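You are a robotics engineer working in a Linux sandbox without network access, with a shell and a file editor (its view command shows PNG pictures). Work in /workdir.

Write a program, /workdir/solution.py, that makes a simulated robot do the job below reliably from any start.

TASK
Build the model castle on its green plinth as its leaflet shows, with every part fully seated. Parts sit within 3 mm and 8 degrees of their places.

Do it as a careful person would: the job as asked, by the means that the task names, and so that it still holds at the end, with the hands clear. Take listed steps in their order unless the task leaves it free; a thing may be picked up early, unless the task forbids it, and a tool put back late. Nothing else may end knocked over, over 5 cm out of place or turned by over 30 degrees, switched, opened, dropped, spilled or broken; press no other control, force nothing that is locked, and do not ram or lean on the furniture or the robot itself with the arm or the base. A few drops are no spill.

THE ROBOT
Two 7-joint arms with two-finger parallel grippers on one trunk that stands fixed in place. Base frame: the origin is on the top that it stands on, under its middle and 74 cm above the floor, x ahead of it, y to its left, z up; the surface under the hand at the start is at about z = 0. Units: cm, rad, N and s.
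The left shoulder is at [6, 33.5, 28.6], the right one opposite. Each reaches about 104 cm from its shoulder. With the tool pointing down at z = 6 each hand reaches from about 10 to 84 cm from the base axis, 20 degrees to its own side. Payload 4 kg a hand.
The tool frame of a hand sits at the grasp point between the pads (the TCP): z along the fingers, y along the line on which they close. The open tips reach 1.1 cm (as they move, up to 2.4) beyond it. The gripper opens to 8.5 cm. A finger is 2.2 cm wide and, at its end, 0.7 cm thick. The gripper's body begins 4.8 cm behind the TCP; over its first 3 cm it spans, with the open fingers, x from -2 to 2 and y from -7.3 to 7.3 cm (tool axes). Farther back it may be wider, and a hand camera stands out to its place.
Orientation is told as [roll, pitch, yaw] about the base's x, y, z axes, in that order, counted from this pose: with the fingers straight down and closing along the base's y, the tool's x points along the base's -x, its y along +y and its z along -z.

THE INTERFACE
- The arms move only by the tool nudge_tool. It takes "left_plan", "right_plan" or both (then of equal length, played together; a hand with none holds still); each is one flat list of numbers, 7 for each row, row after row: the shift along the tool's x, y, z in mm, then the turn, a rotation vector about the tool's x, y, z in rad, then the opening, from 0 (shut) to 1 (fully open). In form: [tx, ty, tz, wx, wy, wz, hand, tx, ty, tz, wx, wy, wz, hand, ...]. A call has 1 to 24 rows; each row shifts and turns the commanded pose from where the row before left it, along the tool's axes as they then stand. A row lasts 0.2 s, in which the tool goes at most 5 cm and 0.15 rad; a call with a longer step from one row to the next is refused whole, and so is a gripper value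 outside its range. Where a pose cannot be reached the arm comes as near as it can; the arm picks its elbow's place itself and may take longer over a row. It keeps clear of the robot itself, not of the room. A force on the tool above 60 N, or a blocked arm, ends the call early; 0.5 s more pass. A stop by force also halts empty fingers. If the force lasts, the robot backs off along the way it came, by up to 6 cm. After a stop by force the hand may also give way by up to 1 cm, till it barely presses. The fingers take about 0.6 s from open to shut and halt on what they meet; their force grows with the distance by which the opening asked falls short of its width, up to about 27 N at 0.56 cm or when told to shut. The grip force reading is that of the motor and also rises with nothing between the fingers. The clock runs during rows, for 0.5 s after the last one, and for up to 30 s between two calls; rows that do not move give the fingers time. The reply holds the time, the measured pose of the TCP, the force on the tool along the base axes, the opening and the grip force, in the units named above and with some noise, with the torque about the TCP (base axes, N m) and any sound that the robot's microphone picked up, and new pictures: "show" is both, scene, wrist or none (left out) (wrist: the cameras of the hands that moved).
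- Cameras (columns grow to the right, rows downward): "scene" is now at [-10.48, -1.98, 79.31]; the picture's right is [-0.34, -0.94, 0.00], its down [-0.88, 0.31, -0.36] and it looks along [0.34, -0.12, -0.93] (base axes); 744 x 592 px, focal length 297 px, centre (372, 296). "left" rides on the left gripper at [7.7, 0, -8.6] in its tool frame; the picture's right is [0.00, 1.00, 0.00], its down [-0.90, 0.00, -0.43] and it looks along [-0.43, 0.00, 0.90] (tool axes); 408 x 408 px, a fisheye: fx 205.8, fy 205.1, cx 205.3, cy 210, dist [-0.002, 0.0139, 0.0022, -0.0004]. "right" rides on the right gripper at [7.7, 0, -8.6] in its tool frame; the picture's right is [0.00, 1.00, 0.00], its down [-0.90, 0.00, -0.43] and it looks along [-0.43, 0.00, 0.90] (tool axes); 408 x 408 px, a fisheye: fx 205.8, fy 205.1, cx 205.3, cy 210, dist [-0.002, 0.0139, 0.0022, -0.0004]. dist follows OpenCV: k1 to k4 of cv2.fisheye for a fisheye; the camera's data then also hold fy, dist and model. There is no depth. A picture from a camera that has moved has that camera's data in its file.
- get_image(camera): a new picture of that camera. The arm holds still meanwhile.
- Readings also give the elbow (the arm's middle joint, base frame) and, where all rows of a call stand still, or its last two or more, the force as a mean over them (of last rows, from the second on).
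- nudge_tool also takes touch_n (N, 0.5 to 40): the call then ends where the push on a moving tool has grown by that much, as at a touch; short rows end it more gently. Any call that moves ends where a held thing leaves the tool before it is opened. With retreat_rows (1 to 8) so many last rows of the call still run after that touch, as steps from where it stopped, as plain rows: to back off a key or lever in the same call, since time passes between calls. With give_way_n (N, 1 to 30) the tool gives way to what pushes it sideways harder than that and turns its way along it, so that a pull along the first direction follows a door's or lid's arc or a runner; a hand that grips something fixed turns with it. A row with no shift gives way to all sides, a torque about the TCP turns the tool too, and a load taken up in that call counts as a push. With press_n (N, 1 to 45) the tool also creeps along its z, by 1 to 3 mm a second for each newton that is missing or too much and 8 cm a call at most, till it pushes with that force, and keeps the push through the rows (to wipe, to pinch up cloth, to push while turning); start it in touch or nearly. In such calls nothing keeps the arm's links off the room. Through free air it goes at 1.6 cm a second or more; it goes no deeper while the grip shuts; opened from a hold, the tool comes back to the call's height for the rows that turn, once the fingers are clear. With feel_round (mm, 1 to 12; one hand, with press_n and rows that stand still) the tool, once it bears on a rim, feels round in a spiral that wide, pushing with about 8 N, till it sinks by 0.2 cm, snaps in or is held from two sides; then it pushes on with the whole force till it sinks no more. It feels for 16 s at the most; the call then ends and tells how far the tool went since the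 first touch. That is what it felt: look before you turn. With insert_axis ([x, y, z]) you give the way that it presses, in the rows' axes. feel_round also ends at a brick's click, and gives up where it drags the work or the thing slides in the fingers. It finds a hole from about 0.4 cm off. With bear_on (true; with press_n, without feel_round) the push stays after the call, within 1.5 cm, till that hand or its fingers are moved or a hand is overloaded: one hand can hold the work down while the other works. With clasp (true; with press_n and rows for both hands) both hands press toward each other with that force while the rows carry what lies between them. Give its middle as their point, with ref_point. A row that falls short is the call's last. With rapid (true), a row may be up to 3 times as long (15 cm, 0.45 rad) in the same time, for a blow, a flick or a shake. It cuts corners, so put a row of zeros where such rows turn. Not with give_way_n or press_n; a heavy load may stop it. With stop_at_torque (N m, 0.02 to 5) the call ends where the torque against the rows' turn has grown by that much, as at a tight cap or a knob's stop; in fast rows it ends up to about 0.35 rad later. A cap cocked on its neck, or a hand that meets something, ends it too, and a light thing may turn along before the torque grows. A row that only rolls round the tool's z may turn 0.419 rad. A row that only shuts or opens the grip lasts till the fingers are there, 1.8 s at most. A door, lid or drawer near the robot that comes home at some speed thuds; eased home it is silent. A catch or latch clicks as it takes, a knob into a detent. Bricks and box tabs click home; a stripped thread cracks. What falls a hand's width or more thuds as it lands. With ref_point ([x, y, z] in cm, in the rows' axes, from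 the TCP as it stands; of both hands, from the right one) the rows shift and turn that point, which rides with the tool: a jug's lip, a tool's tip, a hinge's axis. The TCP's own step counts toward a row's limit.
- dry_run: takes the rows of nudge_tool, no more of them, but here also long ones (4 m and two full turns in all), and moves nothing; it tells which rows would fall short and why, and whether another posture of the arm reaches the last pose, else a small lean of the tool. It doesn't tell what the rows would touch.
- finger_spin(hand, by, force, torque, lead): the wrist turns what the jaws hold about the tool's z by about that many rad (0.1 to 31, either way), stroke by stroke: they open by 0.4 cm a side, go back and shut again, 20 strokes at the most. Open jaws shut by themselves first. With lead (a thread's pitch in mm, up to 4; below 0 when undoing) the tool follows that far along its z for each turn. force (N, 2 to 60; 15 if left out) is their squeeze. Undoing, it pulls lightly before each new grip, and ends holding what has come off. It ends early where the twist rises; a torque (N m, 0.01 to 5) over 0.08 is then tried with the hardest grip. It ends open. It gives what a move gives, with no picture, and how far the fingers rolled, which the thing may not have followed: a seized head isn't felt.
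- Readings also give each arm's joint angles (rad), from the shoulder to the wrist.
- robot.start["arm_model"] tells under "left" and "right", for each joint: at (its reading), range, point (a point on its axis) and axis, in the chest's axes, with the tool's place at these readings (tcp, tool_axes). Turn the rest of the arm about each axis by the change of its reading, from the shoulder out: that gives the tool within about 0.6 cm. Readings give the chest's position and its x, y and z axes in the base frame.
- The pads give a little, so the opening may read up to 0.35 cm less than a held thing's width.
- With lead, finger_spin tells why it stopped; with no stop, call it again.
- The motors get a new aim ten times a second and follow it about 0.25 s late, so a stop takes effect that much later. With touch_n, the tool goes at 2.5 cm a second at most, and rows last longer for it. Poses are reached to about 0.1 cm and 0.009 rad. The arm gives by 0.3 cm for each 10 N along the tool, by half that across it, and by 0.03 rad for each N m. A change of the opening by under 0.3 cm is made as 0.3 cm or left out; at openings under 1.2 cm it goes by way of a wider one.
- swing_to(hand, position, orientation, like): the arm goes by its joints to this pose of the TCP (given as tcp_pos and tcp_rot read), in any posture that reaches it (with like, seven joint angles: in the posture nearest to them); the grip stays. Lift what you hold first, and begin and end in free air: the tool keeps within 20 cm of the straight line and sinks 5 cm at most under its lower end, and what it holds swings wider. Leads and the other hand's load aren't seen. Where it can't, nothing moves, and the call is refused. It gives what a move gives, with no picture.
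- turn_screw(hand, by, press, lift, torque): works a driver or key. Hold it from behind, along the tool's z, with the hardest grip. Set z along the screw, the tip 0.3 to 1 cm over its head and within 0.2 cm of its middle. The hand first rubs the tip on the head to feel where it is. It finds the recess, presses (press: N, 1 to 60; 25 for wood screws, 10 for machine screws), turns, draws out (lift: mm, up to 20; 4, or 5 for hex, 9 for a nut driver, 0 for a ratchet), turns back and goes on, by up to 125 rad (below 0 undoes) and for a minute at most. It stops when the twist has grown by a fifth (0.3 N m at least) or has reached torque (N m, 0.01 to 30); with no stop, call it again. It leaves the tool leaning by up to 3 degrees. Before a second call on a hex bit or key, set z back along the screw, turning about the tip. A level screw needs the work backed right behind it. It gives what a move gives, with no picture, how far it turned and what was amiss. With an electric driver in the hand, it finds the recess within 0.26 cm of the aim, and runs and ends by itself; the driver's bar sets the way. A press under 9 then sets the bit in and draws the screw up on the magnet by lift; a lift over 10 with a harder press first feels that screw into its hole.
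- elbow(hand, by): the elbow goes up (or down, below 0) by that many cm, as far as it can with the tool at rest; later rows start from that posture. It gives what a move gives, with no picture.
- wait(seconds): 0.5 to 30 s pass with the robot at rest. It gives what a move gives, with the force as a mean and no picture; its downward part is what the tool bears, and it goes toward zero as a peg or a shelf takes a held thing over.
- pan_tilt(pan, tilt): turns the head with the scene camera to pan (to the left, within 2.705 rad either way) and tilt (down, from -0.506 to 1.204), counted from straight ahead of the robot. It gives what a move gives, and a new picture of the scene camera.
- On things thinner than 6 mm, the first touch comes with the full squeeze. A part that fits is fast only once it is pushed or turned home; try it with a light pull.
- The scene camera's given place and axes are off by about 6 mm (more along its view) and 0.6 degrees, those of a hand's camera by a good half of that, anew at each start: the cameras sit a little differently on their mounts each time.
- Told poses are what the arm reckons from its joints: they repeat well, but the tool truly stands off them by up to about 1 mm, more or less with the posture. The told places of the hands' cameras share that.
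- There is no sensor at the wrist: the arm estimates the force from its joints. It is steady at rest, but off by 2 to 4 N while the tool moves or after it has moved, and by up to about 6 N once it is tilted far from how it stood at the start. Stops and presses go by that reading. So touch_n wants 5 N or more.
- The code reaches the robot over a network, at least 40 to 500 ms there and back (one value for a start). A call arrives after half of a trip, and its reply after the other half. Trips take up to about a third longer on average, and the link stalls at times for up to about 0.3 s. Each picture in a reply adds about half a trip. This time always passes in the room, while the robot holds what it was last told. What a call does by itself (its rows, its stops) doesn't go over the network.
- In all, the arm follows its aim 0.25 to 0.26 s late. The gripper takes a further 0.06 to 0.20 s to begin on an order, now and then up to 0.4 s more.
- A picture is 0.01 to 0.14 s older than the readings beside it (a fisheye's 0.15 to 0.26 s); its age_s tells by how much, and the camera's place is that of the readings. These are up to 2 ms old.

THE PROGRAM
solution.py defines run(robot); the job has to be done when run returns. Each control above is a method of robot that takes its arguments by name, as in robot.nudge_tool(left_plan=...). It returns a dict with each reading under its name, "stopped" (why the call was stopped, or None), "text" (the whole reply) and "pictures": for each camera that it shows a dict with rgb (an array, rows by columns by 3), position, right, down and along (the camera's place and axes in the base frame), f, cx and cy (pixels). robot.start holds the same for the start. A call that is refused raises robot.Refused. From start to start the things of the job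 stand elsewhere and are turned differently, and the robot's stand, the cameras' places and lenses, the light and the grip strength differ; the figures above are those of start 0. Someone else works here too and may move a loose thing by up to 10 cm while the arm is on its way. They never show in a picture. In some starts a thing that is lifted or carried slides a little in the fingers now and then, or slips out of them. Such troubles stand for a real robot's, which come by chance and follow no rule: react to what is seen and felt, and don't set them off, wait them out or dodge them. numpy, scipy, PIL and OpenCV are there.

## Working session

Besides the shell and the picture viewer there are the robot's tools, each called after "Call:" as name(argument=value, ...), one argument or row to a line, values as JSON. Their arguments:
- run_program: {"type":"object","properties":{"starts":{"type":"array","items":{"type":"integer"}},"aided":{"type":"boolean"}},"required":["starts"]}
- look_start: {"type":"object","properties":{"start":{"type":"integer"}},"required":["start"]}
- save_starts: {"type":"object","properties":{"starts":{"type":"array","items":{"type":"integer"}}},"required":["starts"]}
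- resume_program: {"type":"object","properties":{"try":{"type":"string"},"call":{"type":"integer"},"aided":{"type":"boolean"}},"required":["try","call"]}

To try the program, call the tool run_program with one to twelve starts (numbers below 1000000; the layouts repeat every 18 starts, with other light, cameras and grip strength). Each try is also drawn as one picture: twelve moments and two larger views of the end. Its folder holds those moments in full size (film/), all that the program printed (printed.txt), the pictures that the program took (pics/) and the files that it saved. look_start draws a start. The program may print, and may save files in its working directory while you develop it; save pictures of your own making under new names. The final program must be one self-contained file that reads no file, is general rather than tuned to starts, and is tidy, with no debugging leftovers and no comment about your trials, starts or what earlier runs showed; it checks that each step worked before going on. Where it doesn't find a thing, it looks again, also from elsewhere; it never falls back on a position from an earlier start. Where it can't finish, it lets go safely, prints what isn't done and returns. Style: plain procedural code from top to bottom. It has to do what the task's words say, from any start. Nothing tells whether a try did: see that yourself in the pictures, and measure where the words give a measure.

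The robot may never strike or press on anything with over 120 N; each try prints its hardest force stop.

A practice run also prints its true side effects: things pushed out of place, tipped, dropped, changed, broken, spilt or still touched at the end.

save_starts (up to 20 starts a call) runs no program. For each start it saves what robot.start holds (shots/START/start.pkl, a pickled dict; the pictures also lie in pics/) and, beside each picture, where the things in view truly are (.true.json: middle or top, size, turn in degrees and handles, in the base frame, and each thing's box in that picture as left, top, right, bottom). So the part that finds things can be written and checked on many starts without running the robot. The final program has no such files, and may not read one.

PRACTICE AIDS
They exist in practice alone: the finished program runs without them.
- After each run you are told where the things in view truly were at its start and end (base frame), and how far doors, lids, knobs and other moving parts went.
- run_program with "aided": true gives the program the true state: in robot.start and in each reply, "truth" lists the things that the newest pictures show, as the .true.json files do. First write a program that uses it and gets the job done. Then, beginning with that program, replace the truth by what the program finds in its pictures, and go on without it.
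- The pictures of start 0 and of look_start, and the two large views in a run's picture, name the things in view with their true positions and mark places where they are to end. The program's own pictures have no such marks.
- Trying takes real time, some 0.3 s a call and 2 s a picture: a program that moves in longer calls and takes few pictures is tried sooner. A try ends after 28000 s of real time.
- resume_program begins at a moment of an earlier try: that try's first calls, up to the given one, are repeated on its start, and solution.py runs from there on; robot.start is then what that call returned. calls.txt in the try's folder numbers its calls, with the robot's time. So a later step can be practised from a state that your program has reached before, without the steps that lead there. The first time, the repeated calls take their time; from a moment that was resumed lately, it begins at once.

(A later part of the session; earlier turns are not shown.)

```bash
cd /workdir && cat src/20_edges.py src/30_finding.py
```

```text
# ---------------------------------------------------------------- fitting shapes to pictures

def make_view(picture, camera):
    """A picture with its camera's told pose."""
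    told = frame(picture["right"], picture["down"], picture["along"], picture["position"])
    told[:3, :3] = Rotation.from_matrix(told[:3, :3]).as_matrix()
    return Record(rgb=np.asarray(picture["rgb"]), told=told, camera=camera, dist=picture.get("dist"),
                  focal=np.array([picture["f"], picture.get("fy", picture["f"])]),
                  centre=np.array([picture["cx"], picture["cy"]]), blockers=[],
                  smooth=cv2.GaussianBlur(np.asarray(picture["rgb"], np.float32), (0, 0), 0.6))


def camera_pose(view):
    return view.told @ S.mount[view.camera]


def project(view, points):
    local = apply(inv(camera_pose(view)), points)
    if view.dist is None:
        return local[..., :2] / np.maximum(local[..., 2:], 1e-3) * view.focal + view.centre
    off = np.hypot(local[..., 0], local[..., 1]) + 1e-9
    angle = np.arctan2(off, local[..., 2])
    bent = angle * np.polyval([*view.dist[::-1], 1], np.minimum(angle, 1.6) ** 2)
    return local[..., :2] * (bent / off)[..., None] * view.focal + view.centre


def sample(image, pixels):
    """The image's values at pixels, which may lie between its own."""
    flat = pixels.reshape(-1, 2).astype(np.float32)
    rows = np.resize(flat, (len(flat) // 1024 + 1, 1024, 2))
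    values = cv2.remap(image, rows, None, cv2.INTER_LINEAR, borderMode=cv2.BORDER_REPLICATE)
    return values.reshape(-1, *image.shape[2:])[:len(flat)].reshape(pixels.shape[:-1] + image.shape[2:])


def in_picture(view, pixels, margin=4):
    size = np.array(view.rgb.shape[1::-1])
    within = ((pixels > margin) & (pixels < size - margin)).all(-1)
    return within if view.dist is None else within & (norm(pixels - view.centre) < 226 - margin)


def crossing(box, points, eye):
    """Where the lines from points to the eye enter and leave a box, as shares of their length."""
    way = eye - points
    reach = (box.T[:, None] - points) / np.where(abs(way) < 1e-9, 1e-9, way)
    return np.maximum(reach.min(0).max(-1), 0), np.minimum(reach.max(0).min(-1), 1)


def behind(shape, points, eye):
    """Which points (in the shape's frame) the shape hides from the eye."""
    enter, leave = crossing(shape.bounds, points, eye)
    hidden = enter < leave
    if hidden.any():
        start, way = points[hidden], eye - points[hidden]
        count = int(((leave - enter)[hidden] * norm(way)).max() / 0.15) + 2
        shares = np.linspace(enter[hidden], leave[hidden], count)[..., None]
        cells = ((start + way * shares - shape.bounds[:, 0]) / VOXEL + 1).astype(int)
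        cells = np.clip(cells, 0, np.array(shape.voxels.shape) - 1)
        hidden[hidden] = shape.voxels[cells[..., 0], cells[..., 1], cells[..., 2]].any(0)
    return hidden


def outline(shape, eye):
    """The edges and round sides that an eye (in the shape's frame) sees: points and directions."""
    points, along, out = shape.edges
    if len(shape.sides):
        z, radius, slope = np.tile(shape.sides, (2, 1)).T
        cosine = (radius + slope * (eye[2] - z)) / (np.hypot(*eye[:2]) + 1e-9)
        angle = np.arctan2(eye[1], eye[0]) + np.arccos(np.clip(cosine, -1, 1)) * np.repeat([1, -1], len(z) // 2)
        radial = np.c_[np.cos(angle), np.sin(angle), 0 * angle]
        rim = abs(cosine) < 1
        points = np.vstack([points, (radial * radius[:, None] + UP * z[:, None])[rim]])
        along = np.vstack([along, unit(radial * slope[:, None] + UP)[rim]])
        out = np.vstack([out, unit(radial - UP * slope[:, None])[rim]])
    seen = ~behind(shape, points + 0.11 * out, eye)
    return points[seen], along[seen], out[seen]


def unblocked(view, points, others=()):
    """Which points the view shows, in spite of the hands and of other things (shape, pose)."""
    eye = camera_pose(view)[:3, 3]
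    clear = in_picture(view, project(view, points))
    for boxes, pose in view.blockers:
        local, local_eye = apply(inv(pose), points), apply(inv(pose), eye)
        for box in boxes:
            enter, leave = crossing(box, local, local_eye)
            clear &= enter >= leave
    for shape, pose in others:
        clear[clear] = ~behind(shape, apply(inv(pose), points[clear]), apply(inv(pose), eye))
    return clear


def seen_edges(view, shape, pose, others=()):
    points, along, out = outline(shape, apply(inv(pose), camera_pose(view)[:3, 3]))
    clear = unblocked(view, apply(pose, points + 0.11 * out), others)
    return points[clear], along[clear], out[clear]


def match_edges(view, pose, edges, reach):
    """Looks across each edge for the picture's nearest strong edge, up to reach pixels away.

    Gives the points, how each moves across its edge in the picture when it moves in space
    (pixels per cm), the offset of what was found (pixels) and the weight of that find.
    """
    points = apply(pose, edges[0])
    pixels = project(view, points)
    rates = np.stack([project(view, points + axis) - pixels for axis in np.eye(3) * 0.01], 1) * 100
    along = np.einsum("ni,nij->nj", edges[1] @ pose[:3, :3].T, rates)
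    length, along = norm(along), unit(along)
    across = along[:, ::-1] * (1, -1)
    offsets = np.arange(-reach - 1, reach + 1.1, 0.5)
    spots = pixels[:, None] + across[:, None] * offsets[:, None]
    profile = sum(sample(view.smooth, spots + along[:, None] * k) for k in (-1, 0, 1)) / 3
    slope = norm(profile[:, 2:] - profile[:, :-2]) / (norm(profile[:, 1:-1]) + 90)
    left, middle, right = slope[:, :-2], slope[:, 1:-1], slope[:, 2:]
    places = offsets[2:-2] + 0.25 * (right - left) / np.maximum(2 * middle - left - right, 1e-6)
    merit = ((middle > left) & (middle >= right)) * middle / (middle + 0.03) / (1 + (offsets[2:-2] / reach * 1.5) ** 2)
    best = np.arange(len(points)), merit.argmax(1)
    weight = (merit[best] > 0) * middle[best] ** 2 / (middle[best] ** 2 + 0.02 ** 2) * np.minimum(length / 8, 1)
    return points, np.einsum("nij,nj->ni", rates, across), np.where(weight > 0, places[best], 0), weight


def twist_rows(points, rates, origin):
    return np.hstack([rates, np.cross(points - origin, rates)])


def robust(offsets, scale):
    return 1 / (1 + (offsets / scale) ** 2) ** 2


def solve(rows, offsets, weights, spread, pull, scale):
    """A robust least-squares step; spread and pull are the prior's widths and where its middle lies."""
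    step = np.zeros(rows.shape[1])
    for k in range(4):
        weighted = rows.T * weights * robust(offsets - rows @ step, scale * (1 if k else 2))
        stiffness = weighted @ rows + np.diag(np.asarray(spread) ** -2.0)
        step = np.linalg.solve(stiffness, weighted @ offsets + pull * np.asarray(spread) ** -2.0)
    return step, stiffness


def fit_pose(shape, pose, views, spread, reaches, others=(), prior=None, axes=np.eye(3)):
    """Fits a shape's pose to the edges in views.

    spread is how far it may shift and turn from the prior along the axes (columns). The result's
    support is the share of its edges that the pictures confirm.
    """
    prior = pose if prior is None else prior
    both = np.kron(np.eye(2), axes)
    support, stiffness, edges = 0.0, np.eye(6), None
    for k, reach in enumerate(reaches):
        if k % 2 == 0:
            edges = [seen_edges(view, shape, pose, others) for view in views]
        found = [match_edges(view, pose, e, reach) for view, e in zip(views, edges) if len(e[0])]
        if not found:
            break
        points, rates, offsets, weights = (np.concatenate(a) for a in zip(*found))
        middle = apply(pose, shape.middle)
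        rows = twist_rows(points, rates, middle) @ both
        pull = np.r_[apply(prior, shape.middle) - middle, rotvec(prior @ inv(pose))] @ both
        step, stiffness = solve(rows, offsets, weights, spread, pull, max(reach / 3, 0.7))
        support = (weights * robust(offsets - rows @ step, 1.2)).sum() / (len(weights) + 10)
        step = both @ step
        pose = shift(*middle + step[:3]) @ turn(*step[3:]) @ shift(*-middle) @ pose
    return Record(pose=pose, support=support, error=np.sqrt(np.diag(np.linalg.inv(stiffness))))


def calibrate(views, reaches=(9, 9, 5, 5, 3, 2, 2)):
    """Finds the plinth's exact pose and how each camera really sits on its mount."""
    cameras = list(S.mount)
    spread = np.r_[3, 3, 0.03, 0.001, 0.001, 0.1, np.tile([0.3, 0.3, 0.5, 0.008, 0.008, 0.008], len(cameras)),
                   np.tile([0.04] * 3 + [0.001] * 3, len(views))]
    for reach in reaches:
        rows, offsets, weights = [], [], []
        for k, view in enumerate(views):
            points, along, out = seen_edges(view, PLINTH, S.plinth)
            top = abs(points[:, 2]) < 0.01
            if top.sum() < 30:
                continue
            points, rates, offset, weight = match_edges(view, S.plinth, (points[top], along[top]), reach)
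            camera = camera_pose(view)
            by_camera = -twist_rows(apply(inv(camera), points), rates @ camera[:3, :3], 0)
            row = np.zeros((len(points), 1 + len(cameras) + len(views), 6))
            row[:, 0] = twist_rows(points, rates, S.plinth[:3, 3])
            row[:, 1 + cameras.index(view.camera)] = row[:, 1 + len(cameras) + k] = by_camera
            rows.append(row.reshape(len(points), -1)), offsets.append(offset), weights.append(weight)
        pull = np.zeros((1 + len(cameras) + len(views), 6))
        pull[0, 2:5] = PLINTH_TOP - S.plinth[2, 3], *swing(S.plinth[:3, 2], UP)[:2]
        pull[1:1 + len(cameras)] = [-np.r_[S.mount[c][:3, 3], rotvec(S.mount[c])] for c in cameras]
        rows, offsets, weights = np.vstack(rows), np.concatenate(offsets), np.concatenate(weights)
        step = solve(rows, offsets, weights, spread, pull.ravel(), max(reach / 3, 0.7))[0]
        support = np.average(robust(offsets - rows @ step, 1.2), weights=weights)
        step = step.reshape(-1, 6)
        S.plinth = shift(*step[0, :3]) @ turned(S.plinth, step[0, 3:])
        for camera, change in zip(cameras, step[1:]):
            S.mount[camera] = S.mount[camera] @ shift(*change[:3]) @ turn(*change[3:])
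    return support


# ---------------------------------------------------------------- finding the parts

CELL = 0.3
GOOD_RATING, LEAST_RATING = 0.58, 0.38
LEVELS = np.arange(0, 10.6, 0.45)
# Colours against that of the wooden board (warmth, greenness, lightness): their means and spreads.
COLOURS = {
    "grey": ((-0.46, -0.07, -0.05), (0.10, 0.022, 0.25)),
    "white": ((-0.35, -0.05, 0.25), (0.10, 0.02, 0.25)),
    "black": ((-0.23, -0.06, -0.95), (0.15, 0.03, 0.25)),
    "blue": ((-0.95, -0.11, -0.35), (0.25, 0.05, 0.4)),
    "red": ((0.25, -0.2, -0.3), (0.25, 0.05, 0.4)),
    "wood": ((0.02, 0.0, -0.15), (0.12, 0.025, 0.4)),
    "mat": ((-0.35, 0.03, -0.55), (0.12, 0.025, 0.4)),
    "green": ((-0.6, 0.4, -0.4), (0.25, 0.15, 0.4)),
}
PART_COLOURS = list(COLOURS)[:5]
# How much a part of each colour may look like each of them, in glare or shade.
LOOKS = np.array([(1, 0.6, 0.7, 0, 0), (0.6, 1, 0.5, 0, 0), (0.3, 0, 1, 0, 0), (0, 0, 0, 1, 0), (0, 0, 0, 0, 1.5)])


def tints(rgb):
    red, green, blue = np.moveaxis(np.log(np.asarray(rgb, np.float32) + 6), -1, 0)
    return np.stack([red - blue, green - (red + blue) / 2, (red + green + blue) / 3], -1)


def measure_wood(views):
    """Takes the board's colour in each camera as the reference for all colours."""
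    spots = (np.random.default_rng(0).random((600, 2)) - 0.5) * BOARD_SIZE + BOARD_MIDDLE
    spots = spots[(abs(spots) > PLINTH.bounds[:2, 1] + 2).any(1)]
    spots = apply(S.plinth, np.c_[spots, np.full(len(spots), BOARD_TOP - PLINTH_TOP)])
    for camera in {view.camera for view in views}:
        seen = [sample(v.smooth, project(v, spots))[unblocked(v, spots)] for v in views if v.camera == camera]
        S.wood[camera] = np.median(tints(np.vstack(seen)), 0)


def likeness(view, rgb):
    """How much each colour sample is like each of the parts' colours, from 0 to 1."""
    means, spreads = np.array(list(COLOURS.values()), np.float32).transpose(1, 0, 2)
    off = (tints(rgb)[..., None, :] - S.wood[view.camera] - means) / spreads
    odds = (1 + (off ** 2).sum(-1) / 6) ** -4
    return odds[..., :len(PART_COLOURS)] / (odds.sum(-1, keepdims=True) + 0.003)


def top_view(view, corner, size):
    """A view drawn on the table's plane: where it has edges (as doubled directions) and part colours."""
    xs, ys = (corner[k] + CELL * np.arange(size[k]) for k in (0, 1))
    spots = np.stack(np.meshgrid(xs, ys, 0.0), -1)[:, :, 0]
    image = sample(view.smooth, project(view, spots))
    dx, dy = (cv2.Sobel(image, -1, *d, scale=1 / 8) / (norm(image)[..., None] + 90) for d in ((1, 0), (0, 1)))
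    edges = np.stack([(dy * dy - dx * dx).sum(-1), -2 * (dx * dy).sum(-1)], -1)
    edges /= norm(edges)[..., None] + 0.02 ** 2
    clear = cv2.resize(np.float32(unblocked(view, spots[1::3, 1::3].reshape(-1, 3)).reshape(spots[1::3, 1::3].shape[:2])),
                       tuple(size)) > 0.99
    weight = np.float32(clear * (25 / np.maximum(norm(spots - camera_pose(view)[:3, 3]), 20)) ** 2)[..., None]
    return np.dstack([edges, likeness(view, image), np.ones_like(weight)]) * weight


def evidence(views, corner, size):
    """The mean of the top views at each of the heights: levels x rows x columns x channels."""
    total = np.zeros((len(LEVELS), size[1], size[0], 3 + len(PART_COLOURS)), np.float32)
    for view in views:
        eye = camera_pose(view)[:3, 3]
        plan = top_view(view, corner - 20 * CELL, size + 40)
        for level, z in zip(total, LEVELS):
            scale = eye[2] / max(eye[2] - z, 1)
            warp = np.c_[np.eye(2) * scale, (corner - eye[:2]) * (scale - 1) / CELL + 20]
            level += cv2.warpAffine(plan, warp, tuple(size), flags=cv2.INTER_LINEAR | cv2.WARP_INVERSE_MAP)
    return total[..., :-1] / (total[..., -1:] + 0.2)


def resting(shape, rest, yaw):
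    """The pose of a shape that rests at height 0 with its middle over the origin."""
    pose = turn(z=yaw) @ rest @ shift(*-shape.middle)
    return shift(z=-apply(pose, shape.skin)[:, 2].min()) @ pose


def faces_up(shape, pose):
    """Points just under the faces of a shape that are seen from above, one for each cell of the table."""
    points = (np.argwhere(shape.voxels) - 0.5) * VOXEL + shape.bounds[:, 0]
    points = points[np.argsort(-apply(pose, points)[:, 2])]
    points = points[np.unique(np.round(apply(pose, points)[:, :2] / CELL) @ (1, 1000), return_index=True)[1]]
    deeper = points - 0.7 * pose[2, :3]
    return np.where(inside(shape.solids, deeper)[:, None], deeper, points)


def templates(shape):
    """For each way to rest and each yaw: the pose, and where the evidence should show the shape."""
    for rest in shape.rests:
        pose = resting(shape, rest, 0)
        eyes = apply(inv(pose), [(11, 11, 30), (-11, 11, 30), (11, -11, 30), (-11, -11, 30)])
        points, along, _ = (np.vstack(a) for a in zip(*[outline(shape, eye) for eye in eyes]))
        level = abs(along @ pose[2, :3]) < 0.5
        points, along, tops = points[level], along[level], faces_up(shape, pose)
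        pick = np.random.default_rng(0)
        some, few = pick.permutation(len(points))[:70], pick.permutation(len(tops))[:25]
        around = apply(pose, pick.choice(tops, 2000)) + pick.normal(size=(2000, 3)) * (1, 1, 0)
        gap = cKDTree(apply(pose, shape.skin)[:, :2]).query(around[:, :2])[0]
        around = around[(gap > 0.5) & (gap < 1.2)][:30]
        span = 2 * np.pi / (shape.turns if abs(rest[2, 2]) > 0.99 else 1)
        count = 1 if span < 0.3 else int(span * norm(apply(pose, shape.skin)[:, :2]).max() / 0.5) + 1
        for yaw in np.arange(count) * span / count:
            turned_pose = turn(z=yaw) @ pose
            way = along[some] @ turned_pose[:3, :3].T
            yield Record(pose=turned_pose, rest=rest, edges=apply(turned_pose, points[some]),
                         angles=np.arctan2(way[:, 1], way[:, 0]), tops=apply(turned_pose, tops[few]), around=apply(turn(z=yaw), around),
                         length=len(points) / 4 * 0.3, area=len(tops) * CELL ** 2)


def open_ground(spots):
    """Which spots on the table are free of the robot and the leaflet."""
    u, v, _ = apply(inv(S.leaflet), spots * (1, 1, 0)).T
    near_robot = cKDTree(S.robot_points[S.robot_points[:, 2] < 4, :2]).query(spots[:, :2])[0] < 1
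    return ~near_robot & ((abs(u) > LEAFLET.bounds[0, 1]) | (v < 0))


def footings(spots):
    """How a part may stand at the spots: flat, or leaning off an edge of the board.

    Gives the lean and the spots that it may hold for, at the height of the part's underside.
    """
    yield np.eye(4), spots + UP * ground(spots)[:, None]
    local = apply(inv(S.plinth), spots)[:, :2] - BOARD_MIDDLE
    for out in np.array([(1, 0), (-1, 0), (0, 1), (0, -1)]):
        beyond = local @ out - abs(out @ BOARD_SIZE) / 2
        astride = (beyond > -0.3) & (beyond < 2.7) & (abs(local) < BOARD_SIZE / 2 + 2.7).all(1)
        yield turn(*0.28 * np.cross(UP, S.plinth[:3, :2] @ out)), spots[astride] + UP * 0.6


def evidence_table(views, corner, size):
    """A function that looks up the evidence in a stretch of the table, and the spots there that show colour.

    Channels 0 to 11 are edges by direction; the parts' colours follow.
    """
    volume = evidence(views, corner, np.int32(np.array(size) / CELL))
    mixes = [(np.cos(a), np.sin(a), *0 * LOOKS[0]) for a in np.arange(12) * np.pi / 6] + [(0, 0, *row) for row in LOOKS]
    table = np.array([np.pad(np.int8(np.rint(volume @ np.float32(mix) * 80)), ((8, 8), (40, 40), (40, 40))) for mix in mixes])
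    strides = np.array(table.strides[::-1]) // table.itemsize
    pitch, origin = np.array([CELL, CELL, LEVELS[1]]), np.array([*corner - 40 * CELL, -8 * LEVELS[1]])

    def lookup(points, channel, spots):
        steps = np.int32(np.round(points / pitch)) @ strides[:3] + channel * strides[3]
        cells = np.int32(np.round((spots - origin) / pitch)) @ strides[:3]
        return table.ravel().take(steps[:, None] + cells, mode="clip").sum(0, np.int16) / (80 * len(steps))

    rows, columns = np.nonzero(ndimage.maximum_filter(volume[:17, ..., 2:].sum(-1).max(0), 5) > 0.4)
    spots = np.c_[corner + np.c_[columns, rows] * CELL, np.zeros(len(rows))]
    return lookup, spots[open_ground(spots)]


def candidates(name, lookup, spots, count):
    """Rough poses for a part: where the evidence fits its templates best."""
    shape, peaks = SHAPES[name], []
    colour = 12 + PART_COLOURS.index(shape.colour)
    for lean, places in footings(spots):
        for template in shape.templates:
            tops = lookup(apply(lean, template.tops), colour, places)
            likely = tops > min(0.3, 0.7 * tops.max(initial=0))
            where = places[likely]
            contrast = tops[likely] - lookup(apply(lean, template.around), colour, where)
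            edges = lookup(apply(lean, template.edges), np.int32(np.round(template.angles / np.pi * 12)) % 12, where)
            scores = edges * template.length ** 0.25 + 1.2 * contrast * template.area ** 0.1
            peaks += [(scores[k], where[k], lean, template) for k in np.argsort(-scores)[:25]]
    kept = []
    for score, spot, lean, template in sorted(peaks, key=lambda peak: -peak[0]):
        near = [c for c in kept if norm(c.spot - spot) < 3.5]
        pose = shift(*spot) @ lean @ template.pose
        if len(near) < 4 and not any(c.pose[:3, 2] @ pose[:3, 2] > (0.97 if pose[2, 2] > 0.9 else 0.4) for c in near):
            kept.append(Record(name=name, shape=shape, spot=spot, pose=pose))
            if len(kept) == count:
                break
    return kept


def nearest_views(views, point, count):
    """The views that show a point best."""
    clear = [v for v in views if unblocked(v, point + np.array([2 * UP, -2 * UP])).all()]
    return sorted(clear, key=lambda view: norm(camera_pose(view)[:3, 3] - point))[:count]


def centre(part):
    return apply(part.pose, part.shape.middle)


def hovering(shape, pose):
    """How far a shape is above the table or the board; below 0 in it."""
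    points = apply(pose, shape.skin)
    return (points[:, 2] - ground(points)).min()


def settled(shape, pose):
    """The pose near this one in which a shape rests on the table, the board or both."""
    for _ in range(2):
        points = apply(pose, shape.skin)
        pivot, gaps = np.array([*apply(pose, shape.middle)[:2], points[:, 2].max()]), points[:, 2] - ground(points)
        x, y = (points - pivot)[gaps < gaps.min() + 1.2, :2].T
        lift, *lean = linprog([1, 0, 0], -np.c_[np.ones(len(x)), y, -x], gaps[gaps < gaps.min() + 1.2],
                              bounds=[(None, None), (-0.25, 0.25), (-0.25, 0.25)]).x
        pose = shift(*pivot + lift * UP) @ turn(*lean) @ shift(*-pivot) @ pose
    return pose


def distance(shape, pose, other):
    """How far apart two poses of a shape are, at the most."""
    points = shape.skin[::10]
    return norm(apply(pose, points) - apply(other, points)).max()


def oddness(shape, pose):
    """How much speaks against a pose: not touching the ground, or not being upright."""
    return 0.3 * max(abs(hovering(shape, pose)) - 0.25, 0) + 0.03 * (pose[2, 2] < 0.7)


def best_fit(part, starts, views, others=()):
    """Fits a part from several poses, as they are and as they would settle, and keeps the best."""
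    at_rest = [settled(part.shape, start) for start in starts]
    starts = at_rest + [a for a, b in zip(starts, at_rest) if norm(a[:3, 2] - b[:3, 2]) > 0.08]
    fits = [fit_pose(part.shape, start, views, (0.4, 0.4, 0.15, 0.06, 0.06, 0.2), (5, 4, 3, 2), others) for start in starts]
    best = max(fits, key=lambda fit: fit.support - oddness(part.shape, fit.pose))
    part.pose, part.support = best.pose, best.support


def coloured(shape, pose, views, others=()):
    """The share of a shape's picture in the views that has its colour."""
    points = apply(pose, shape.middle + (shape.skin[::5] - shape.middle) * 0.9)
    shares = [likeness(view, sample(view.smooth, project(view, points)))[unblocked(view, points, others)] for view in views]
    return (np.vstack([np.zeros((1, len(LOOKS))), *shares]) @ LOOKS[PART_COLOURS.index(shape.colour)]).mean()


def by_pennant(part, pose, views):
    """A flag's pose, turned on its pole to where the views show most red; the pennant is too thin for edges."""
    if part.name != "flag":
        return pose
    pennant = part.shape.skin[part.shape.skin[:, 0] > 0.9] * (1, 0, 1)
    poses = [pose @ turn(z=angle) for angle in np.arange(-0.4, 0.41, 0.01)]
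    points = np.array([apply(pose, pennant) for pose in poses])
    red = sum(likeness(view, sample(view.smooth, project(view, points)))[..., PART_COLOURS.index("red")] for view in views)
    return poses[ndimage.gaussian_filter1d(red.mean(1), 2).argmax()]


def rate(part, views, others=()):
    """Rates a fitted part by its edges, its colour and its footing."""
    part.rating = part.support + 0.3 * coloured(part.shape, part.pose, views, others) - oddness(part.shape, part.pose)


def examine(part, views):
    views = nearest_views(views, centre(part), 7)
    best_fit(part, [part.pose], views)
    rate(part, views)
    return part


def covers(part, points, margin):
    """Which points lie over or under a part, or within a margin of that."""
    return cKDTree(apply(part.pose, part.shape.skin)[:, :2]).query(points[:, :2])[0] < margin


def choose(pool, wanted):
    """The best rated candidates that don't overlap, as many of each name as are wanted at most."""
    rows = [[c.name == name for c in pool] for name in wanted]
    limits = list(wanted.values())
    for k, a in enumerate(pool):
        for b in pool[:k]:
            if norm(centre(a) - centre(b)) < 15 and max(covers(p, apply(q.pose, q.shape.skin[::7]), 0.25).mean()
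                                                        for p, q in ((a, b), (b, a))) > 0.25:
                rows.append([c is a or c is b for c in pool])
                limits.append(1)
    gains = [(c.rating - 0.3) * len(c.shape.skin) ** 0.2 for c in pool]
    best = milp(-np.array(gains), constraints=LinearConstraint(np.array(rows, float), ub=limits),
                integrality=1, bounds=(0, 1)).x
    return [c for c, chosen in zip(pool, best) if chosen > 0.5]


def polish(part, views, others=()):
    """Tries the part turned over, and a little shifted and turned, and keeps what the views support best."""
    views, middle = nearest_views(views, centre(part), 7), centre(part)
    about = shift(*part.shape.middle)
    starts = [part.pose @ about @ flip @ inv(about) for flip in (UPRIGHT, ON_HEAD, turn(y=np.pi))]
    if part.shape.turns == 1:
        starts = [start @ turn(z=k * np.pi / 4) for start in starts[:2] for k in range(8)]
    best_fit(part, starts, views, others)
    if part.support < 0.42:
        nudges = np.vstack([np.zeros(3), np.random.default_rng(0).normal(size=(8, 3)) * (0.3, 0.3, 0.1)])
        best_fit(part, [shift(*middle + (x, y, 0)) @ turn(z=yaw) @ shift(*-middle) @ part.pose for x, y, yaw in nudges],
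                 views, others)
    if views:
        part.pose = by_pennant(part, part.pose, views)
    rate(part, views, others)


def find_parts(wanted, views, corner, size, known=()):
    """The parts in a stretch of the table, apart from the known ones; wanted tells how many of each name."""
    lookup, spots = evidence_table(views, corner, size)
    for part in known:
        spots = spots[~covers(part, spots, 0.8)]
    pool, chosen = [], []
    for _ in range(2):
        for name, count in wanted.items():
            free = spots
            for part in chosen:
                if part.rating > GOOD_RATING:
                    free = free[~covers(part, free, 1.0)]
            if sum(part.name == name and part.rating > GOOD_RATING for part in chosen) < count:
                pool += [examine(c, views) for c in candidates(name, lookup, free, 4 + 3 * count)]
        pool = [c for c in pool if c.rating > 0.3]
        chosen = choose(pool, wanted) if pool else []
    for part in chosen:
        polish(part, views)
    return chosen
```

```bash
cd /workdir && cat src/40_arm.py src/50_looking.py
```

```text
# ---------------------------------------------------------------- the arms and what they must miss

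FULL_OPENING = 8.5
ARM_RADIUS = 5.0
JOINT_MARGIN = 0.08
CORNERS = np.array(list(product((0, 1), repeat=3)))
BOX_EDGES = np.array([p for p in product(np.linspace(0, 1, 8), repeat=3) if sum(c in (0, 1) for c in p) >= 2])
HAND_POINTS = np.array([(9, 0, -12), (9, 0, -8), (0, 6, -6), (0, -6, -6), (0, 4, 1), (0, -4, 1)])
HOME_JOINTS = np.array([0.55, 0.15, 0.0, 1.85, 0.0, 1.14, 0.0])  # elbow up, tool down, roll in mid-range
PARKED_JOINTS = np.array([0.0, -0.25, 0.0, 1.2, 0.0, 1.7, 0.0])  # high over the other arm's way


def arm_pose(hand, joints):
    """The tool's pose, and a point and the axis of each joint."""
    model, pose = S.arm_model[hand], shift(*S.chest)
    points, axes = [], []
    for axis, point, at, angle in zip(model["axis"], model["point"], model["at"], joints):
        points.append(pose[:3, :3] @ point + pose[:3, 3])
        axes.append(pose[:3, :3] @ axis)
        step = turn(*axis * (angle - at))
        step[:3, 3] = point - step[:3, :3] @ point
        pose = pose @ step
    return pose @ frame(*model["tool_axes"], model["tcp"]), np.array(points), np.array(axes)


def follow(hand, joints, path):
    """The postures in which the arm follows a path of tool poses; None where it cannot."""
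    low, high = S.arm_model[hand]["range"].T
    low, high = np.minimum(low + JOINT_MARGIN, joints - 0.01), np.maximum(high - JOINT_MARGIN, joints + 0.01)
    low[[3, 5]] = np.minimum(0.25, joints[[3, 5]] - 0.01)  # elbow and wrist never straighten
    postures = []
    for goal in path:
        for _ in range(6):
            pose, points, axes = arm_pose(hand, joints)
            spin = cv2.Rodrigues(goal[:3, :3] @ pose[:3, :3].T)[0].ravel()
            error = np.r_[(goal[:3, 3] - pose[:3, 3]) / 30, spin]
            if norm(error) < 0.004:
                break
            rates = np.vstack([np.cross(axes, pose[:3, 3] - points).T / 30, axes.T])
            joints = joints + rates.T @ np.linalg.solve(rates @ rates.T + 1e-3 * np.eye(6), error)
        if norm(error) > 0.01 or (joints < low).any() or (joints > high).any():
            return None
        postures.append(Record(joints=joints, pose=goal, points=points))
    return postures


def tip_reach(width):
    """How far the finger tips stand beyond the TCP at an opening."""
    return np.sqrt(5.715 ** 2 - (width / 2 - 0.49) ** 2) - 3.25


def hand_boxes(width, wider=None):
    """The hand as boxes (x, y and z ranges, tool frame); the fingers sweep from width to wider."""
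    wider = wider or width
    near, far, tip, short = width / 2, wider / 2, tip_reach(width), tip_reach(wider)
    finger = [[(-1.1, 1.1), (near, far + 0.7), (short - 3.75, tip)],
              [(-0.8, 0.8), (near + 0.7, far + 1.35), (short - 3.75, tip - 0.55)],
              [(-1.5, 1.5), (near + 0.1, far + 3.1), (-4.8, tip - 3.95)],
              [(-1.0, 1.0), (near + 1.0, min(far + 5.0, 7.3)), (-4.8, tip - 5.7)]]
    mirrored = [[x, (-y[1], -y[0]), z] for x, y, z in finger]
    body = [[(-2.0, 2.0), (-6.2 - far / 4, 6.2 + far / 4), (-9.3, -4.8)],
            [(-3.8, 3.8), (-4.0, 4.0), (-20.0, -7.5)],
            [(3.8, 10.0), (-2.2, 2.2), (-13.5, -7.5)]]
    return np.array(finger + mirrored + body)


def box_points(boxes, step):
    """Points on the faces of boxes."""
    points = []
    for box in boxes:
        grid = np.stack(np.meshgrid(*[np.linspace(a, b, int((b - a) / step) + 2) for a, b in box]), -1)
        grid = grid.reshape(-1, 3)
        points.append(grid[((grid == box[:, 0]) | (grid == box[:, 1])).any(1)])
    return np.vstack(points)


def box_gap(boxes, pose, points):
    """The least distance from the points to boxes that ride with a pose; below 0 inside."""
    local = apply(inv(pose), points)
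    local = local[((local > boxes[:, :, 0].min(0) - 3) & (local < boxes[:, :, 1].max(0) + 3)).all(1)]
    if not len(local):
        return 3.0
    out = np.maximum(boxes[:, None, :, 0] - local, local - boxes[:, None, :, 1])
    return (norm(np.maximum(out, 0)) + np.minimum(out.max(2), 0)).min()


def ground(points):
    """The height of the table, the board or the plinth under points."""
    local = apply(inv(S.plinth), points)[..., :2]
    return np.select([(abs(local) < PLINTH.bounds[:2, 1]).all(-1), (abs(local - BOARD_MIDDLE) < BOARD_SIZE / 2).all(-1)],
                     [PLINTH_TOP, BOARD_TOP])


def ground_gap(boxes, pose):
    """How far boxes that ride with a pose stay above the table and the board."""
    points = apply(pose, (boxes[:, None, :, 0] + BOX_EDGES * np.diff(boxes)[:, None, :, 0]).reshape(-1, 3))
    return (points[:, 2] - ground(points)).min()


def link_balls(points, pose):
    """Middles of the balls that stand for upper arm, forearm and wrist."""
    ends = [points[1], points[3], points[5], apply(pose, [0, 0, -19])]
    return np.vstack([np.linspace(a, b, n)[1:] for a, b, n in zip(ends, ends[1:], (12, 9, 4))])


def arm_points(hand, posture=None, bare=False):
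    """Points on an arm, its hand and what that holds."""
    if posture is None:
        posture = Record(pose=tool(hand), points=arm_pose(hand, joints_of(hand))[1])
    around = unit(np.vstack([CORNERS - 0.5, np.eye(3), -np.eye(3)])) * ARM_RADIUS
    links = (link_balls(posture.points, posture.pose)[:, None] + around).reshape(-1, 3)
    points = [links, apply(posture.pose, box_points(hand_boxes(opening(hand)), 0.7))]
    if S.held[hand] and not bare:
        points.append(apply(posture.pose @ S.held[hand].in_hand, S.held[hand].shape.skin))
    return np.vstack(points)


def robot_points():
    """Points on the trunk and on the columns under the shoulders."""
    angles = np.linspace(0, 2 * np.pi, 30, endpoint=False)
    ring = np.c_[np.cos(angles), np.sin(angles), 0 * angles]
    points = [ring * (4.8 if z < 20 else 5.9) + (6, y, z) for y in (-33, 33) for z in np.arange(0, 35, 1.0)]
    points += [ring * 4.6 + (0, 0, z) for z in np.arange(0, 6, 1.0)]
    points += [ring * 2.2 + (-z / 6, 0, z) for z in np.arange(6, 80, 2.0)]
    return np.vstack(points + [box_points(np.array([[(-12, 8.5), (-2.6, 2.6), (5, 10.5)]]), 1.0)])


def room_points(without=()):
    """Points on everything that stands on the table."""
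    things = [p for p in S.parts + S.holders if p.pose is not None and not any(p is q for q in (*without, *S.held.values()))]
    clamps = box_points(np.array([[(-12.4, 12.4), (-8.4, 8.4), (-0.7, -0.6)]]), 1.0)
    plinth = apply(S.plinth, np.vstack([PLINTH.skin[PLINTH.skin[:, 2] > -0.5], clamps]))
    leaflet = apply(S.leaflet, LEAFLET.skin)
    stand = [leaflet[abs(LEAFLET.skin[:, 0]) > 20.7] * (1, 1, share) for share in np.arange(0, 1, 0.1)]
    return np.vstack([S.robot_points, plinth, leaflet, *stand, *[apply(p.pose, p.shape.skin) for p in things]])


def wall_gap(points):
    """How far points stay from the shelf, and inside the table's right and far edges, where walls rise."""
    u, v, _ = apply(inv(S.plinth), points).T
    shelf = np.hypot(np.maximum(SHELF_FRONT - v, 0), np.maximum(SHELF_UNDERSIDE - points[:, 2], 0))
    return min(TABLE_SIZE[0] / 2 - u.max(), TABLE_SIZE[1] / 2 - v.max(), shelf.min())


def links_gap(postures, tree):
    balls = np.vstack([link_balls(p.points, p.pose) for p in postures])
    own_shoulder = norm(balls - postures[0].points[1]) < 13
    return min(tree.query(balls[~own_shoulder])[0].min(), wall_gap(balls), balls[:, 2].min() - 2) - ARM_RADIUS


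def links_clear(postures, tree, start=None):
    """Whether an arm keeps a margin in its postures; at first no more than it has at the start."""
    first = min(links_gap([start], tree) - 0.1, 0.5) if start else 0.5
    return links_gap(postures[:3], tree) > first and links_gap(postures[3:] or postures[-1:], tree) > 0.5


def load_boxes(hand):
    """What a hand holds as a box in that thing's frame, and that frame in the tool's."""
    held = S.held[hand]
    return (held.shape.bounds[None], held.in_hand) if held else None


def path_clear(poses, boxes, load, points, margin):
    """Whether hand and load keep a margin; at first no more than they begin with."""
    def gap(pose):
        gaps = [box_gap(boxes, pose, points), ground_gap(boxes, pose), wall_gap(apply(pose, HAND_POINTS)) - 2]
        if load:
            gaps += [box_gap(load[0], pose @ load[1], points), ground_gap(load[0], pose @ load[1])]
        return min(gaps)

    start = min(gap(poses[0]), margin) - 0.05
    for k, (a, b) in enumerate(zip(poses, poses[1:])):
        need = start if k < 2 else margin
        if min(gap(b), gap(shift(*(a[:3, 3] - b[:3, 3]) / 2) @ b)) < need:
            return False
    return True


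# ---------------------------------------------------------------- moving

def line(start, goal, extra_turns=0, step=4.0):
    """Poses along a straight move; the roll about the tool's z may go the long way round."""
    lean = swing(start[:3, 2], goal[:3, 2])
    rest = inv(turn(*lean) @ start) @ goal
    roll = np.arctan2(rest[1, 0], rest[0, 0]) + 2 * np.pi * extra_turns
    way = goal[:3, 3] - start[:3, 3]
    count = max(1, int(np.ceil(max(norm(way) / step, np.hypot(norm(lean), roll) / 0.135))))
    return [shift(*way * s) @ turned(start, lean * s) @ turn(z=roll * s) for s in np.arange(1, count + 1) / count]


def upright(pose, position):
    """The tool set straight down at a position, with the roll that it has in a pose."""
    return shift(*position - pose[:3, 3]) @ turned(pose, swing(pose[:3, 2], -UP))


def routes(hand, start, goal):
    """Ways from one pose in free air to another, the plain ones first."""
    a, b, hub = start[:3, 3], goal[:3, 3], home(hand).pose[:3, 3]
    over = [[p + UP * max(z - p[2], 0) for p in (a, b)] for z in (20, 27, 35)]
    plans = [([], [])]
    plans += [([shift(*p - a) @ start], [shift(*q - b) @ goal]) for p, q in over]
    plans += [([upright(start, hub)], [upright(goal, hub)])]
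    plans += [([shift(*p - a) @ start, upright(start, hub)], [upright(goal, hub), shift(*q - b) @ goal])
              for p, q in over[::2]]
    for before, after in plans:
        stops = [start, *before, *after, goal]
        for extra in (0, 1, -1):
            path = []
            for k, (p, q) in enumerate(zip(stops, stops[1:])):
                if not np.allclose(p, q) or k == len(before):
                    path += line(p, q, extra if k == len(before) else 0)
            yield path


def posture_at(hand, joints):
    pose, points, _ = arm_pose(hand, joints)
    return Record(joints=joints, pose=pose, points=points)


def swivel(posture):
    """How far an arm's elbow has drifted round the line from shoulder to wrist, from straight up."""
    shoulder, elbow, wrist = posture.points[1::2]
    return norm(swing(*unit(np.cross(wrist - shoulder, [UP, elbow - shoulder]))))


def home(hand):
    return posture_at(hand, HOME_JOINTS)


def reach(hand, goal, tree=None, then=()):
    """The posture in which an arm that sets out from home has its tool at the goal and can go on, or None."""
    start = home(hand)
    for extra in (0, 1, -1):
        way = line(start.pose, goal, extra)[::-3][::-1]
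        postures = follow(hand, start.joints, [*way, *then])
        if postures:
            return postures[len(way) - 1] if tree is None or links_clear(postures[len(way) - 1:], tree) else None
    return None


def obstacles(hand, without=()):
    """Points on all that an arm has to miss."""
    return np.vstack([room_points(without), arm_points(OTHER[hand])])


def find_route(hand, goal, then=(), margin=1.5, tidy=True):
    """A clear path to the goal from which the arm can go on through the poses of then."""
    points = obstacles(hand)
    tree, now = cKDTree(points), posture_at(hand, joints_of(hand))
    now.pose = S.command[hand]
    boxes = hand_boxes(opening(hand))
    for path in routes(hand, now.pose, goal):
        postures = follow(hand, now.joints, [*path, *then])
        if not postures or tidy and swivel(postures[-1]) > 0.6 or not links_clear(postures, tree, now):
            continue
        if path_clear([now.pose, *path], boxes, load_boxes(hand), points, margin):
            return path
    return None


def tool(hand):
    """The measured pose of a tool."""
    pose = shift(*S.reading[hand + "_tcp_pos"])
    pose[:3, :3] = Rotation.from_euler("xyz", S.reading[hand + "_tcp_rot"]).as_matrix()
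    return pose @ turn(y=np.pi)


def joints_of(hand):
    return np.array(S.reading[hand + "_joint angles"], float)


def opening(hand):
    return min(S.reading[hand + "_grip_width"], FULL_OPENING)


def order(control, **arguments):
    """Calls one of the robot's controls, keeps its readings and makes sure that the hands still hold their parts."""
    try:
        S.reading = getattr(S.robot, control)(**arguments)
    except S.robot.Refused as refusal:
        raise Trouble(f"{control} was refused: {refusal}") from None
    if "left the tool" in str(S.reading["stopped"]):
        S.reading = {**S.robot.wait(seconds=1), "stopped": S.reading["stopped"]}  # the fingers are still closing
    for hand, part in S.held.items():
        if part and opening(hand) < 0.2:
            S.held[hand] = None
            if not holder_of(part):
                lose(part, tool(hand)[:3, 3])
            raise Trouble(f"the {part.name} has slipped out of the {hand} hand")


def play(hand, path, width=None, **options):
    """Sends a path as rows; returns False if the robot ended it early."""
    if width is not None:
        S.grip[hand] = float(np.clip(width / FULL_OPENING, 0, 1))
    for first in range(0, len(path), 24):
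        rows = []
        for pose in path[first:first + 24]:
            step = inv(S.command[hand]) @ pose
            rows += [*step[:3, 3] * 10, *rotvec(step), S.grip[hand]]
            S.command[hand] = pose
        order("nudge_tool", **{hand + "_plan": [round(float(v), 6) for v in rows]}, **options)
        ended = S.reading["stopped"] or "out of reach" in S.reading["text"]
        lag = inv(S.command[hand]) @ tool(hand)
        share = 1 if ended or options or norm(lag[:3, 3]) > 0.25 else 0.5  # small lags are mostly play in the joints
        S.command[hand] = S.command[hand] @ shift(*lag[:3, 3] * share) @ turn(*rotvec(lag) * share)
        if ended:
            return False
    return True


def move(hand, goal, width=None, step=4.0):
    """A straight move that is expected to meet nothing."""
    if not play(hand, line(S.command[hand], goal, step=step), width):
        raise Trouble(f"the {hand} hand did not get there: {S.reading['stopped'] or 'out of reach'}")


def go_home(hand):
    """Brings an arm back to the posture that all plans start from, or as near to that as it safely can."""
    goal, start = home(hand).pose, S.command[hand]
    for stop in (goal, upright(start, goal[:3, 3]), *[shift(z=max(z - start[2, 3], 0)) @ start for z in (30, 22)]):
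        path = find_route(hand, stop, tidy=False)
        if path and play(hand, path):
            break
    between = [posture_at(hand, joints) for joints in np.linspace(joints_of(hand), HOME_JOINTS, 6)]
    others = cKDTree(arm_points(OTHER[hand]))
    if tool(hand)[2, 3] < 20 or min(others.query(arm_points(hand, posture)[::5])[0].min() for posture in between) < 3:
        return
    if swivel(between[0]) > 0.35:
        order("elbow", hand=hand, by=30)
    if abs(joints_of(hand) - HOME_JOINTS).max() > 0.15:
        angles = Rotation.from_matrix((goal @ turn(y=-np.pi))[:3, :3]).as_euler("xyz")
        dbg('swing', hand, joints_of(hand))
        with suppress(S.robot.Refused):
            S.reading = S.robot.swing_to(hand=hand, position=goal[:3, 3].tolist(), orientation=angles.tolist(),
                                         like=HOME_JOINTS.tolist())
    S.command[hand] = tool(hand)


def travel(hand, goal, then=(), margin=1.5):
    """Goes to a pose in free air, round whatever is in the way; a pose that it can't get to is noted."""
    path = find_route(hand, goal, then, margin)
    if path is None:
        go_home(hand)
        path = find_route(hand, goal, then, margin, tidy=False)
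    if path is None or not play(hand, path):
        if path is None or not S.reading["stopped"]:
            S.dead_ends.append((hand, goal))
        raise Trouble(f"the {hand} hand did not get there: {path and S.reading['stopped'] or 'no way'}")


def dead_end(hand, pose):
    """Whether a hand has failed at about this pose before."""
    return any(hand == failed and norm(pose[:2, 3] - tried[:2, 3]) < 2.5 and norm(rotvec(inv(tried) @ pose)) < 0.2
               for failed, tried in S.dead_ends)


def set_fingers(hand, width):
    play(hand, [S.command[hand]], width)


def park(hand):
    """Takes a hand out of the other's way."""
    goal = posture_at(hand, PARKED_JOINTS).pose
    if norm(tool(hand)[:3, 3] - goal[:3, 3]) > 2:
        travel(hand, goal)


# ---------------------------------------------------------------- looking

CLEAR_VIEW = 0.23  # from the tool's z to the middle of what a hand's camera sees beside the fingers
FIXED_BOXES = np.array([[(2, 10), (29, 37), (0, 33)], [(2, 10), (-37, -29), (0, 33)],
                        [(-12, 8.5), (-2.6, 2.6), (5, 10.5)], [(-4, 4), (-4, 4), (0, 5)]])


def arm_blockers(hand, own_camera):
    """An arm as boxes that block a camera's view."""
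    boxes = hand_boxes(opening(hand))
    points = arm_pose(hand, joints_of(hand))[1]
    ends = [points[1], points[3], points[5], apply(tool(hand), [0, 0, -19])]
    links = [(np.array([[(-4.5, 4.5), (-4.5, 4.5), (-4, norm(b - a) + 4)]]), shift(*a) @ turn(*swing(UP, unit(b - a))))
             for a, b in zip(ends, ends[1:])]
    return [(boxes[:-2], tool(hand)), links[0]] if own_camera else [(boxes, tool(hand)), *links]


def photograph(camera):
    """A new view, which knows what of the robot stood in its way."""
    view = make_view(S.robot.get_image(camera=camera)["pictures"][camera], camera)
    view.blockers = [(FIXED_BOXES, np.eye(4))] + [b for hand in HANDS for b in arm_blockers(hand, hand == camera)]
    return view


def overview(pans):
    """Views of the head camera."""
    views = []
    for pan in pans:
        order("pan_tilt", pan=pan, tilt=1.2)
        views.append(photograph("scene"))
    return views


def look_from(hand, eye, target, rolls=np.arange(12) * np.pi / 6):
    """Takes a hand's camera to eye, turned to target; gives its view, or None if it can't get there."""
    aim = turn(*swing(-UP, unit(target - eye)))
    goals = [aim @ pointing_down((0, 0, 0), roll) @ turn(y=CLEAR_VIEW) for roll in rolls]
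    goals = [shift(*eye - apply(goal, S.camera_place[hand])) @ goal for goal in goals]
    points, boxes = obstacles(hand), hand_boxes(opening(hand))
    tree = cKDTree(points)
    for goal in sorted(goals, key=lambda goal: norm(rotvec(inv(S.command[hand]) @ goal))):
        if min(box_gap(boxes, goal, points), ground_gap(boxes, goal)) > 2.9 and reach(hand, goal, tree):
            path = find_route(hand, goal)
            if path and play(hand, path):
                return photograph(hand)
    return None


def find_plinth(views):
    """The plinth's rough pose: where its outline best fits the green in the views; None if nowhere."""
    spots = np.stack(np.meshgrid(np.arange(0, 70, 0.4), np.arange(-55, 55, 0.4), PLINTH_TOP, indexing="ij"), -1)
    flat = spots.reshape(-1, 3)
    seen = np.array([unblocked(view, flat) for view in views])
    green = np.array([tints(sample(view.smooth, project(view, flat)))[:, 1] > 0.25 for view in views])
    votes = (((green - 0.5) * seen).sum(0) / (seen.sum(0) + 0.1)).reshape(spots.shape[:2])
    around = np.stack(np.meshgrid(*[np.arange(-42, 43) * 0.4] * 2, 0, indexing="ij"), -1)[:, :, 0]
    best = Record(score=0.3, pose=None)
    for yaw in np.arange(-0.6, 0.61, 0.03) - np.pi / 2:
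        beyond = (abs(apply(turn(z=-yaw), around)[..., :2]) - PLINTH.bounds[:2, 1]).max(-1)
        pattern = np.where(beyond < 0, 1.0, np.where(beyond < 2, -1.0, 0.0))
        scores = cv2.filter2D(votes, -1, pattern).ravel() * 2 / abs(pattern).sum()
        if scores.max() > best.score:
            best = Record(score=scores.max(), pose=shift(*flat[scores.argmax()]) @ turn(z=yaw))
    return best.pose


def find_leaflet(views):
    """The leaflet's pose; it leans on its stand somewhere behind the board."""
    spread, from_head = (2, 2, 0.003, 0.01, 0.001, 0.05), [view for view in views if view.camera == "scene"]
    fits = [fit_pose(LEAFLET, S.plinth @ shift(u, v, -PLINTH_TOP) @ turn(x=-LEAFLET_LEAN), from_head, spread, (10, 10, 6, 4))
            for u in np.arange(-9, 10, 3) for v in (20, 23, 26)]
    return fit_pose(LEAFLET, max(fits, key=lambda fit: fit.support).pose, views, spread, (12, 8, 5, 3)).pose


def on_table(u, v, z):
    """A point given along the plinth's right and back, and over the table."""
    return apply(S.plinth, (u, v, z - PLINTH_TOP))


def view_plinth(hand):
    """Views of the plinth from three sides."""
    views = [look_from(hand, on_table(7 * np.sin(roll), -6 * np.cos(roll), 23), S.plinth[:3, 3], (roll,))
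             for roll in SIDE[hand] * np.array([0.3, 1.7, 3.1])]
    return [view for view in views if view]


def view_table(offset=0.0, height=26.0):
    """Views from a grid over the table, each from the hand that can get there."""
    across, back = np.arange(-49, 50, 14) + offset, np.arange(-24, 25, 12) + offset / 2
    spots = [on_table(u, v, 0) for k, u in enumerate(across) for v in back[::1 if k % 2 else -1]]
    views = []
    for hand, reach_over, slant in (("left", 0, 0), ("right", 30, 0), ("right", 0, 1), ("left", 30, 0), ("left", 0, 1)):
        park(OTHER[hand])
        for spot in [p for p in spots if SIDE[hand] * p[1] > -reach_over]:
            away = spot - (6, SIDE[hand] * 33, 0)
            if slant and norm(away) > 25:
                continue
            eye = spot + UP * height + slant * 14 * unit(away + (8, 0, 0))
            view = look_from(hand, eye, spot)
            if view:
                views.append(view)
                spots = [p for p in spots if p is not spot]
    return views
```

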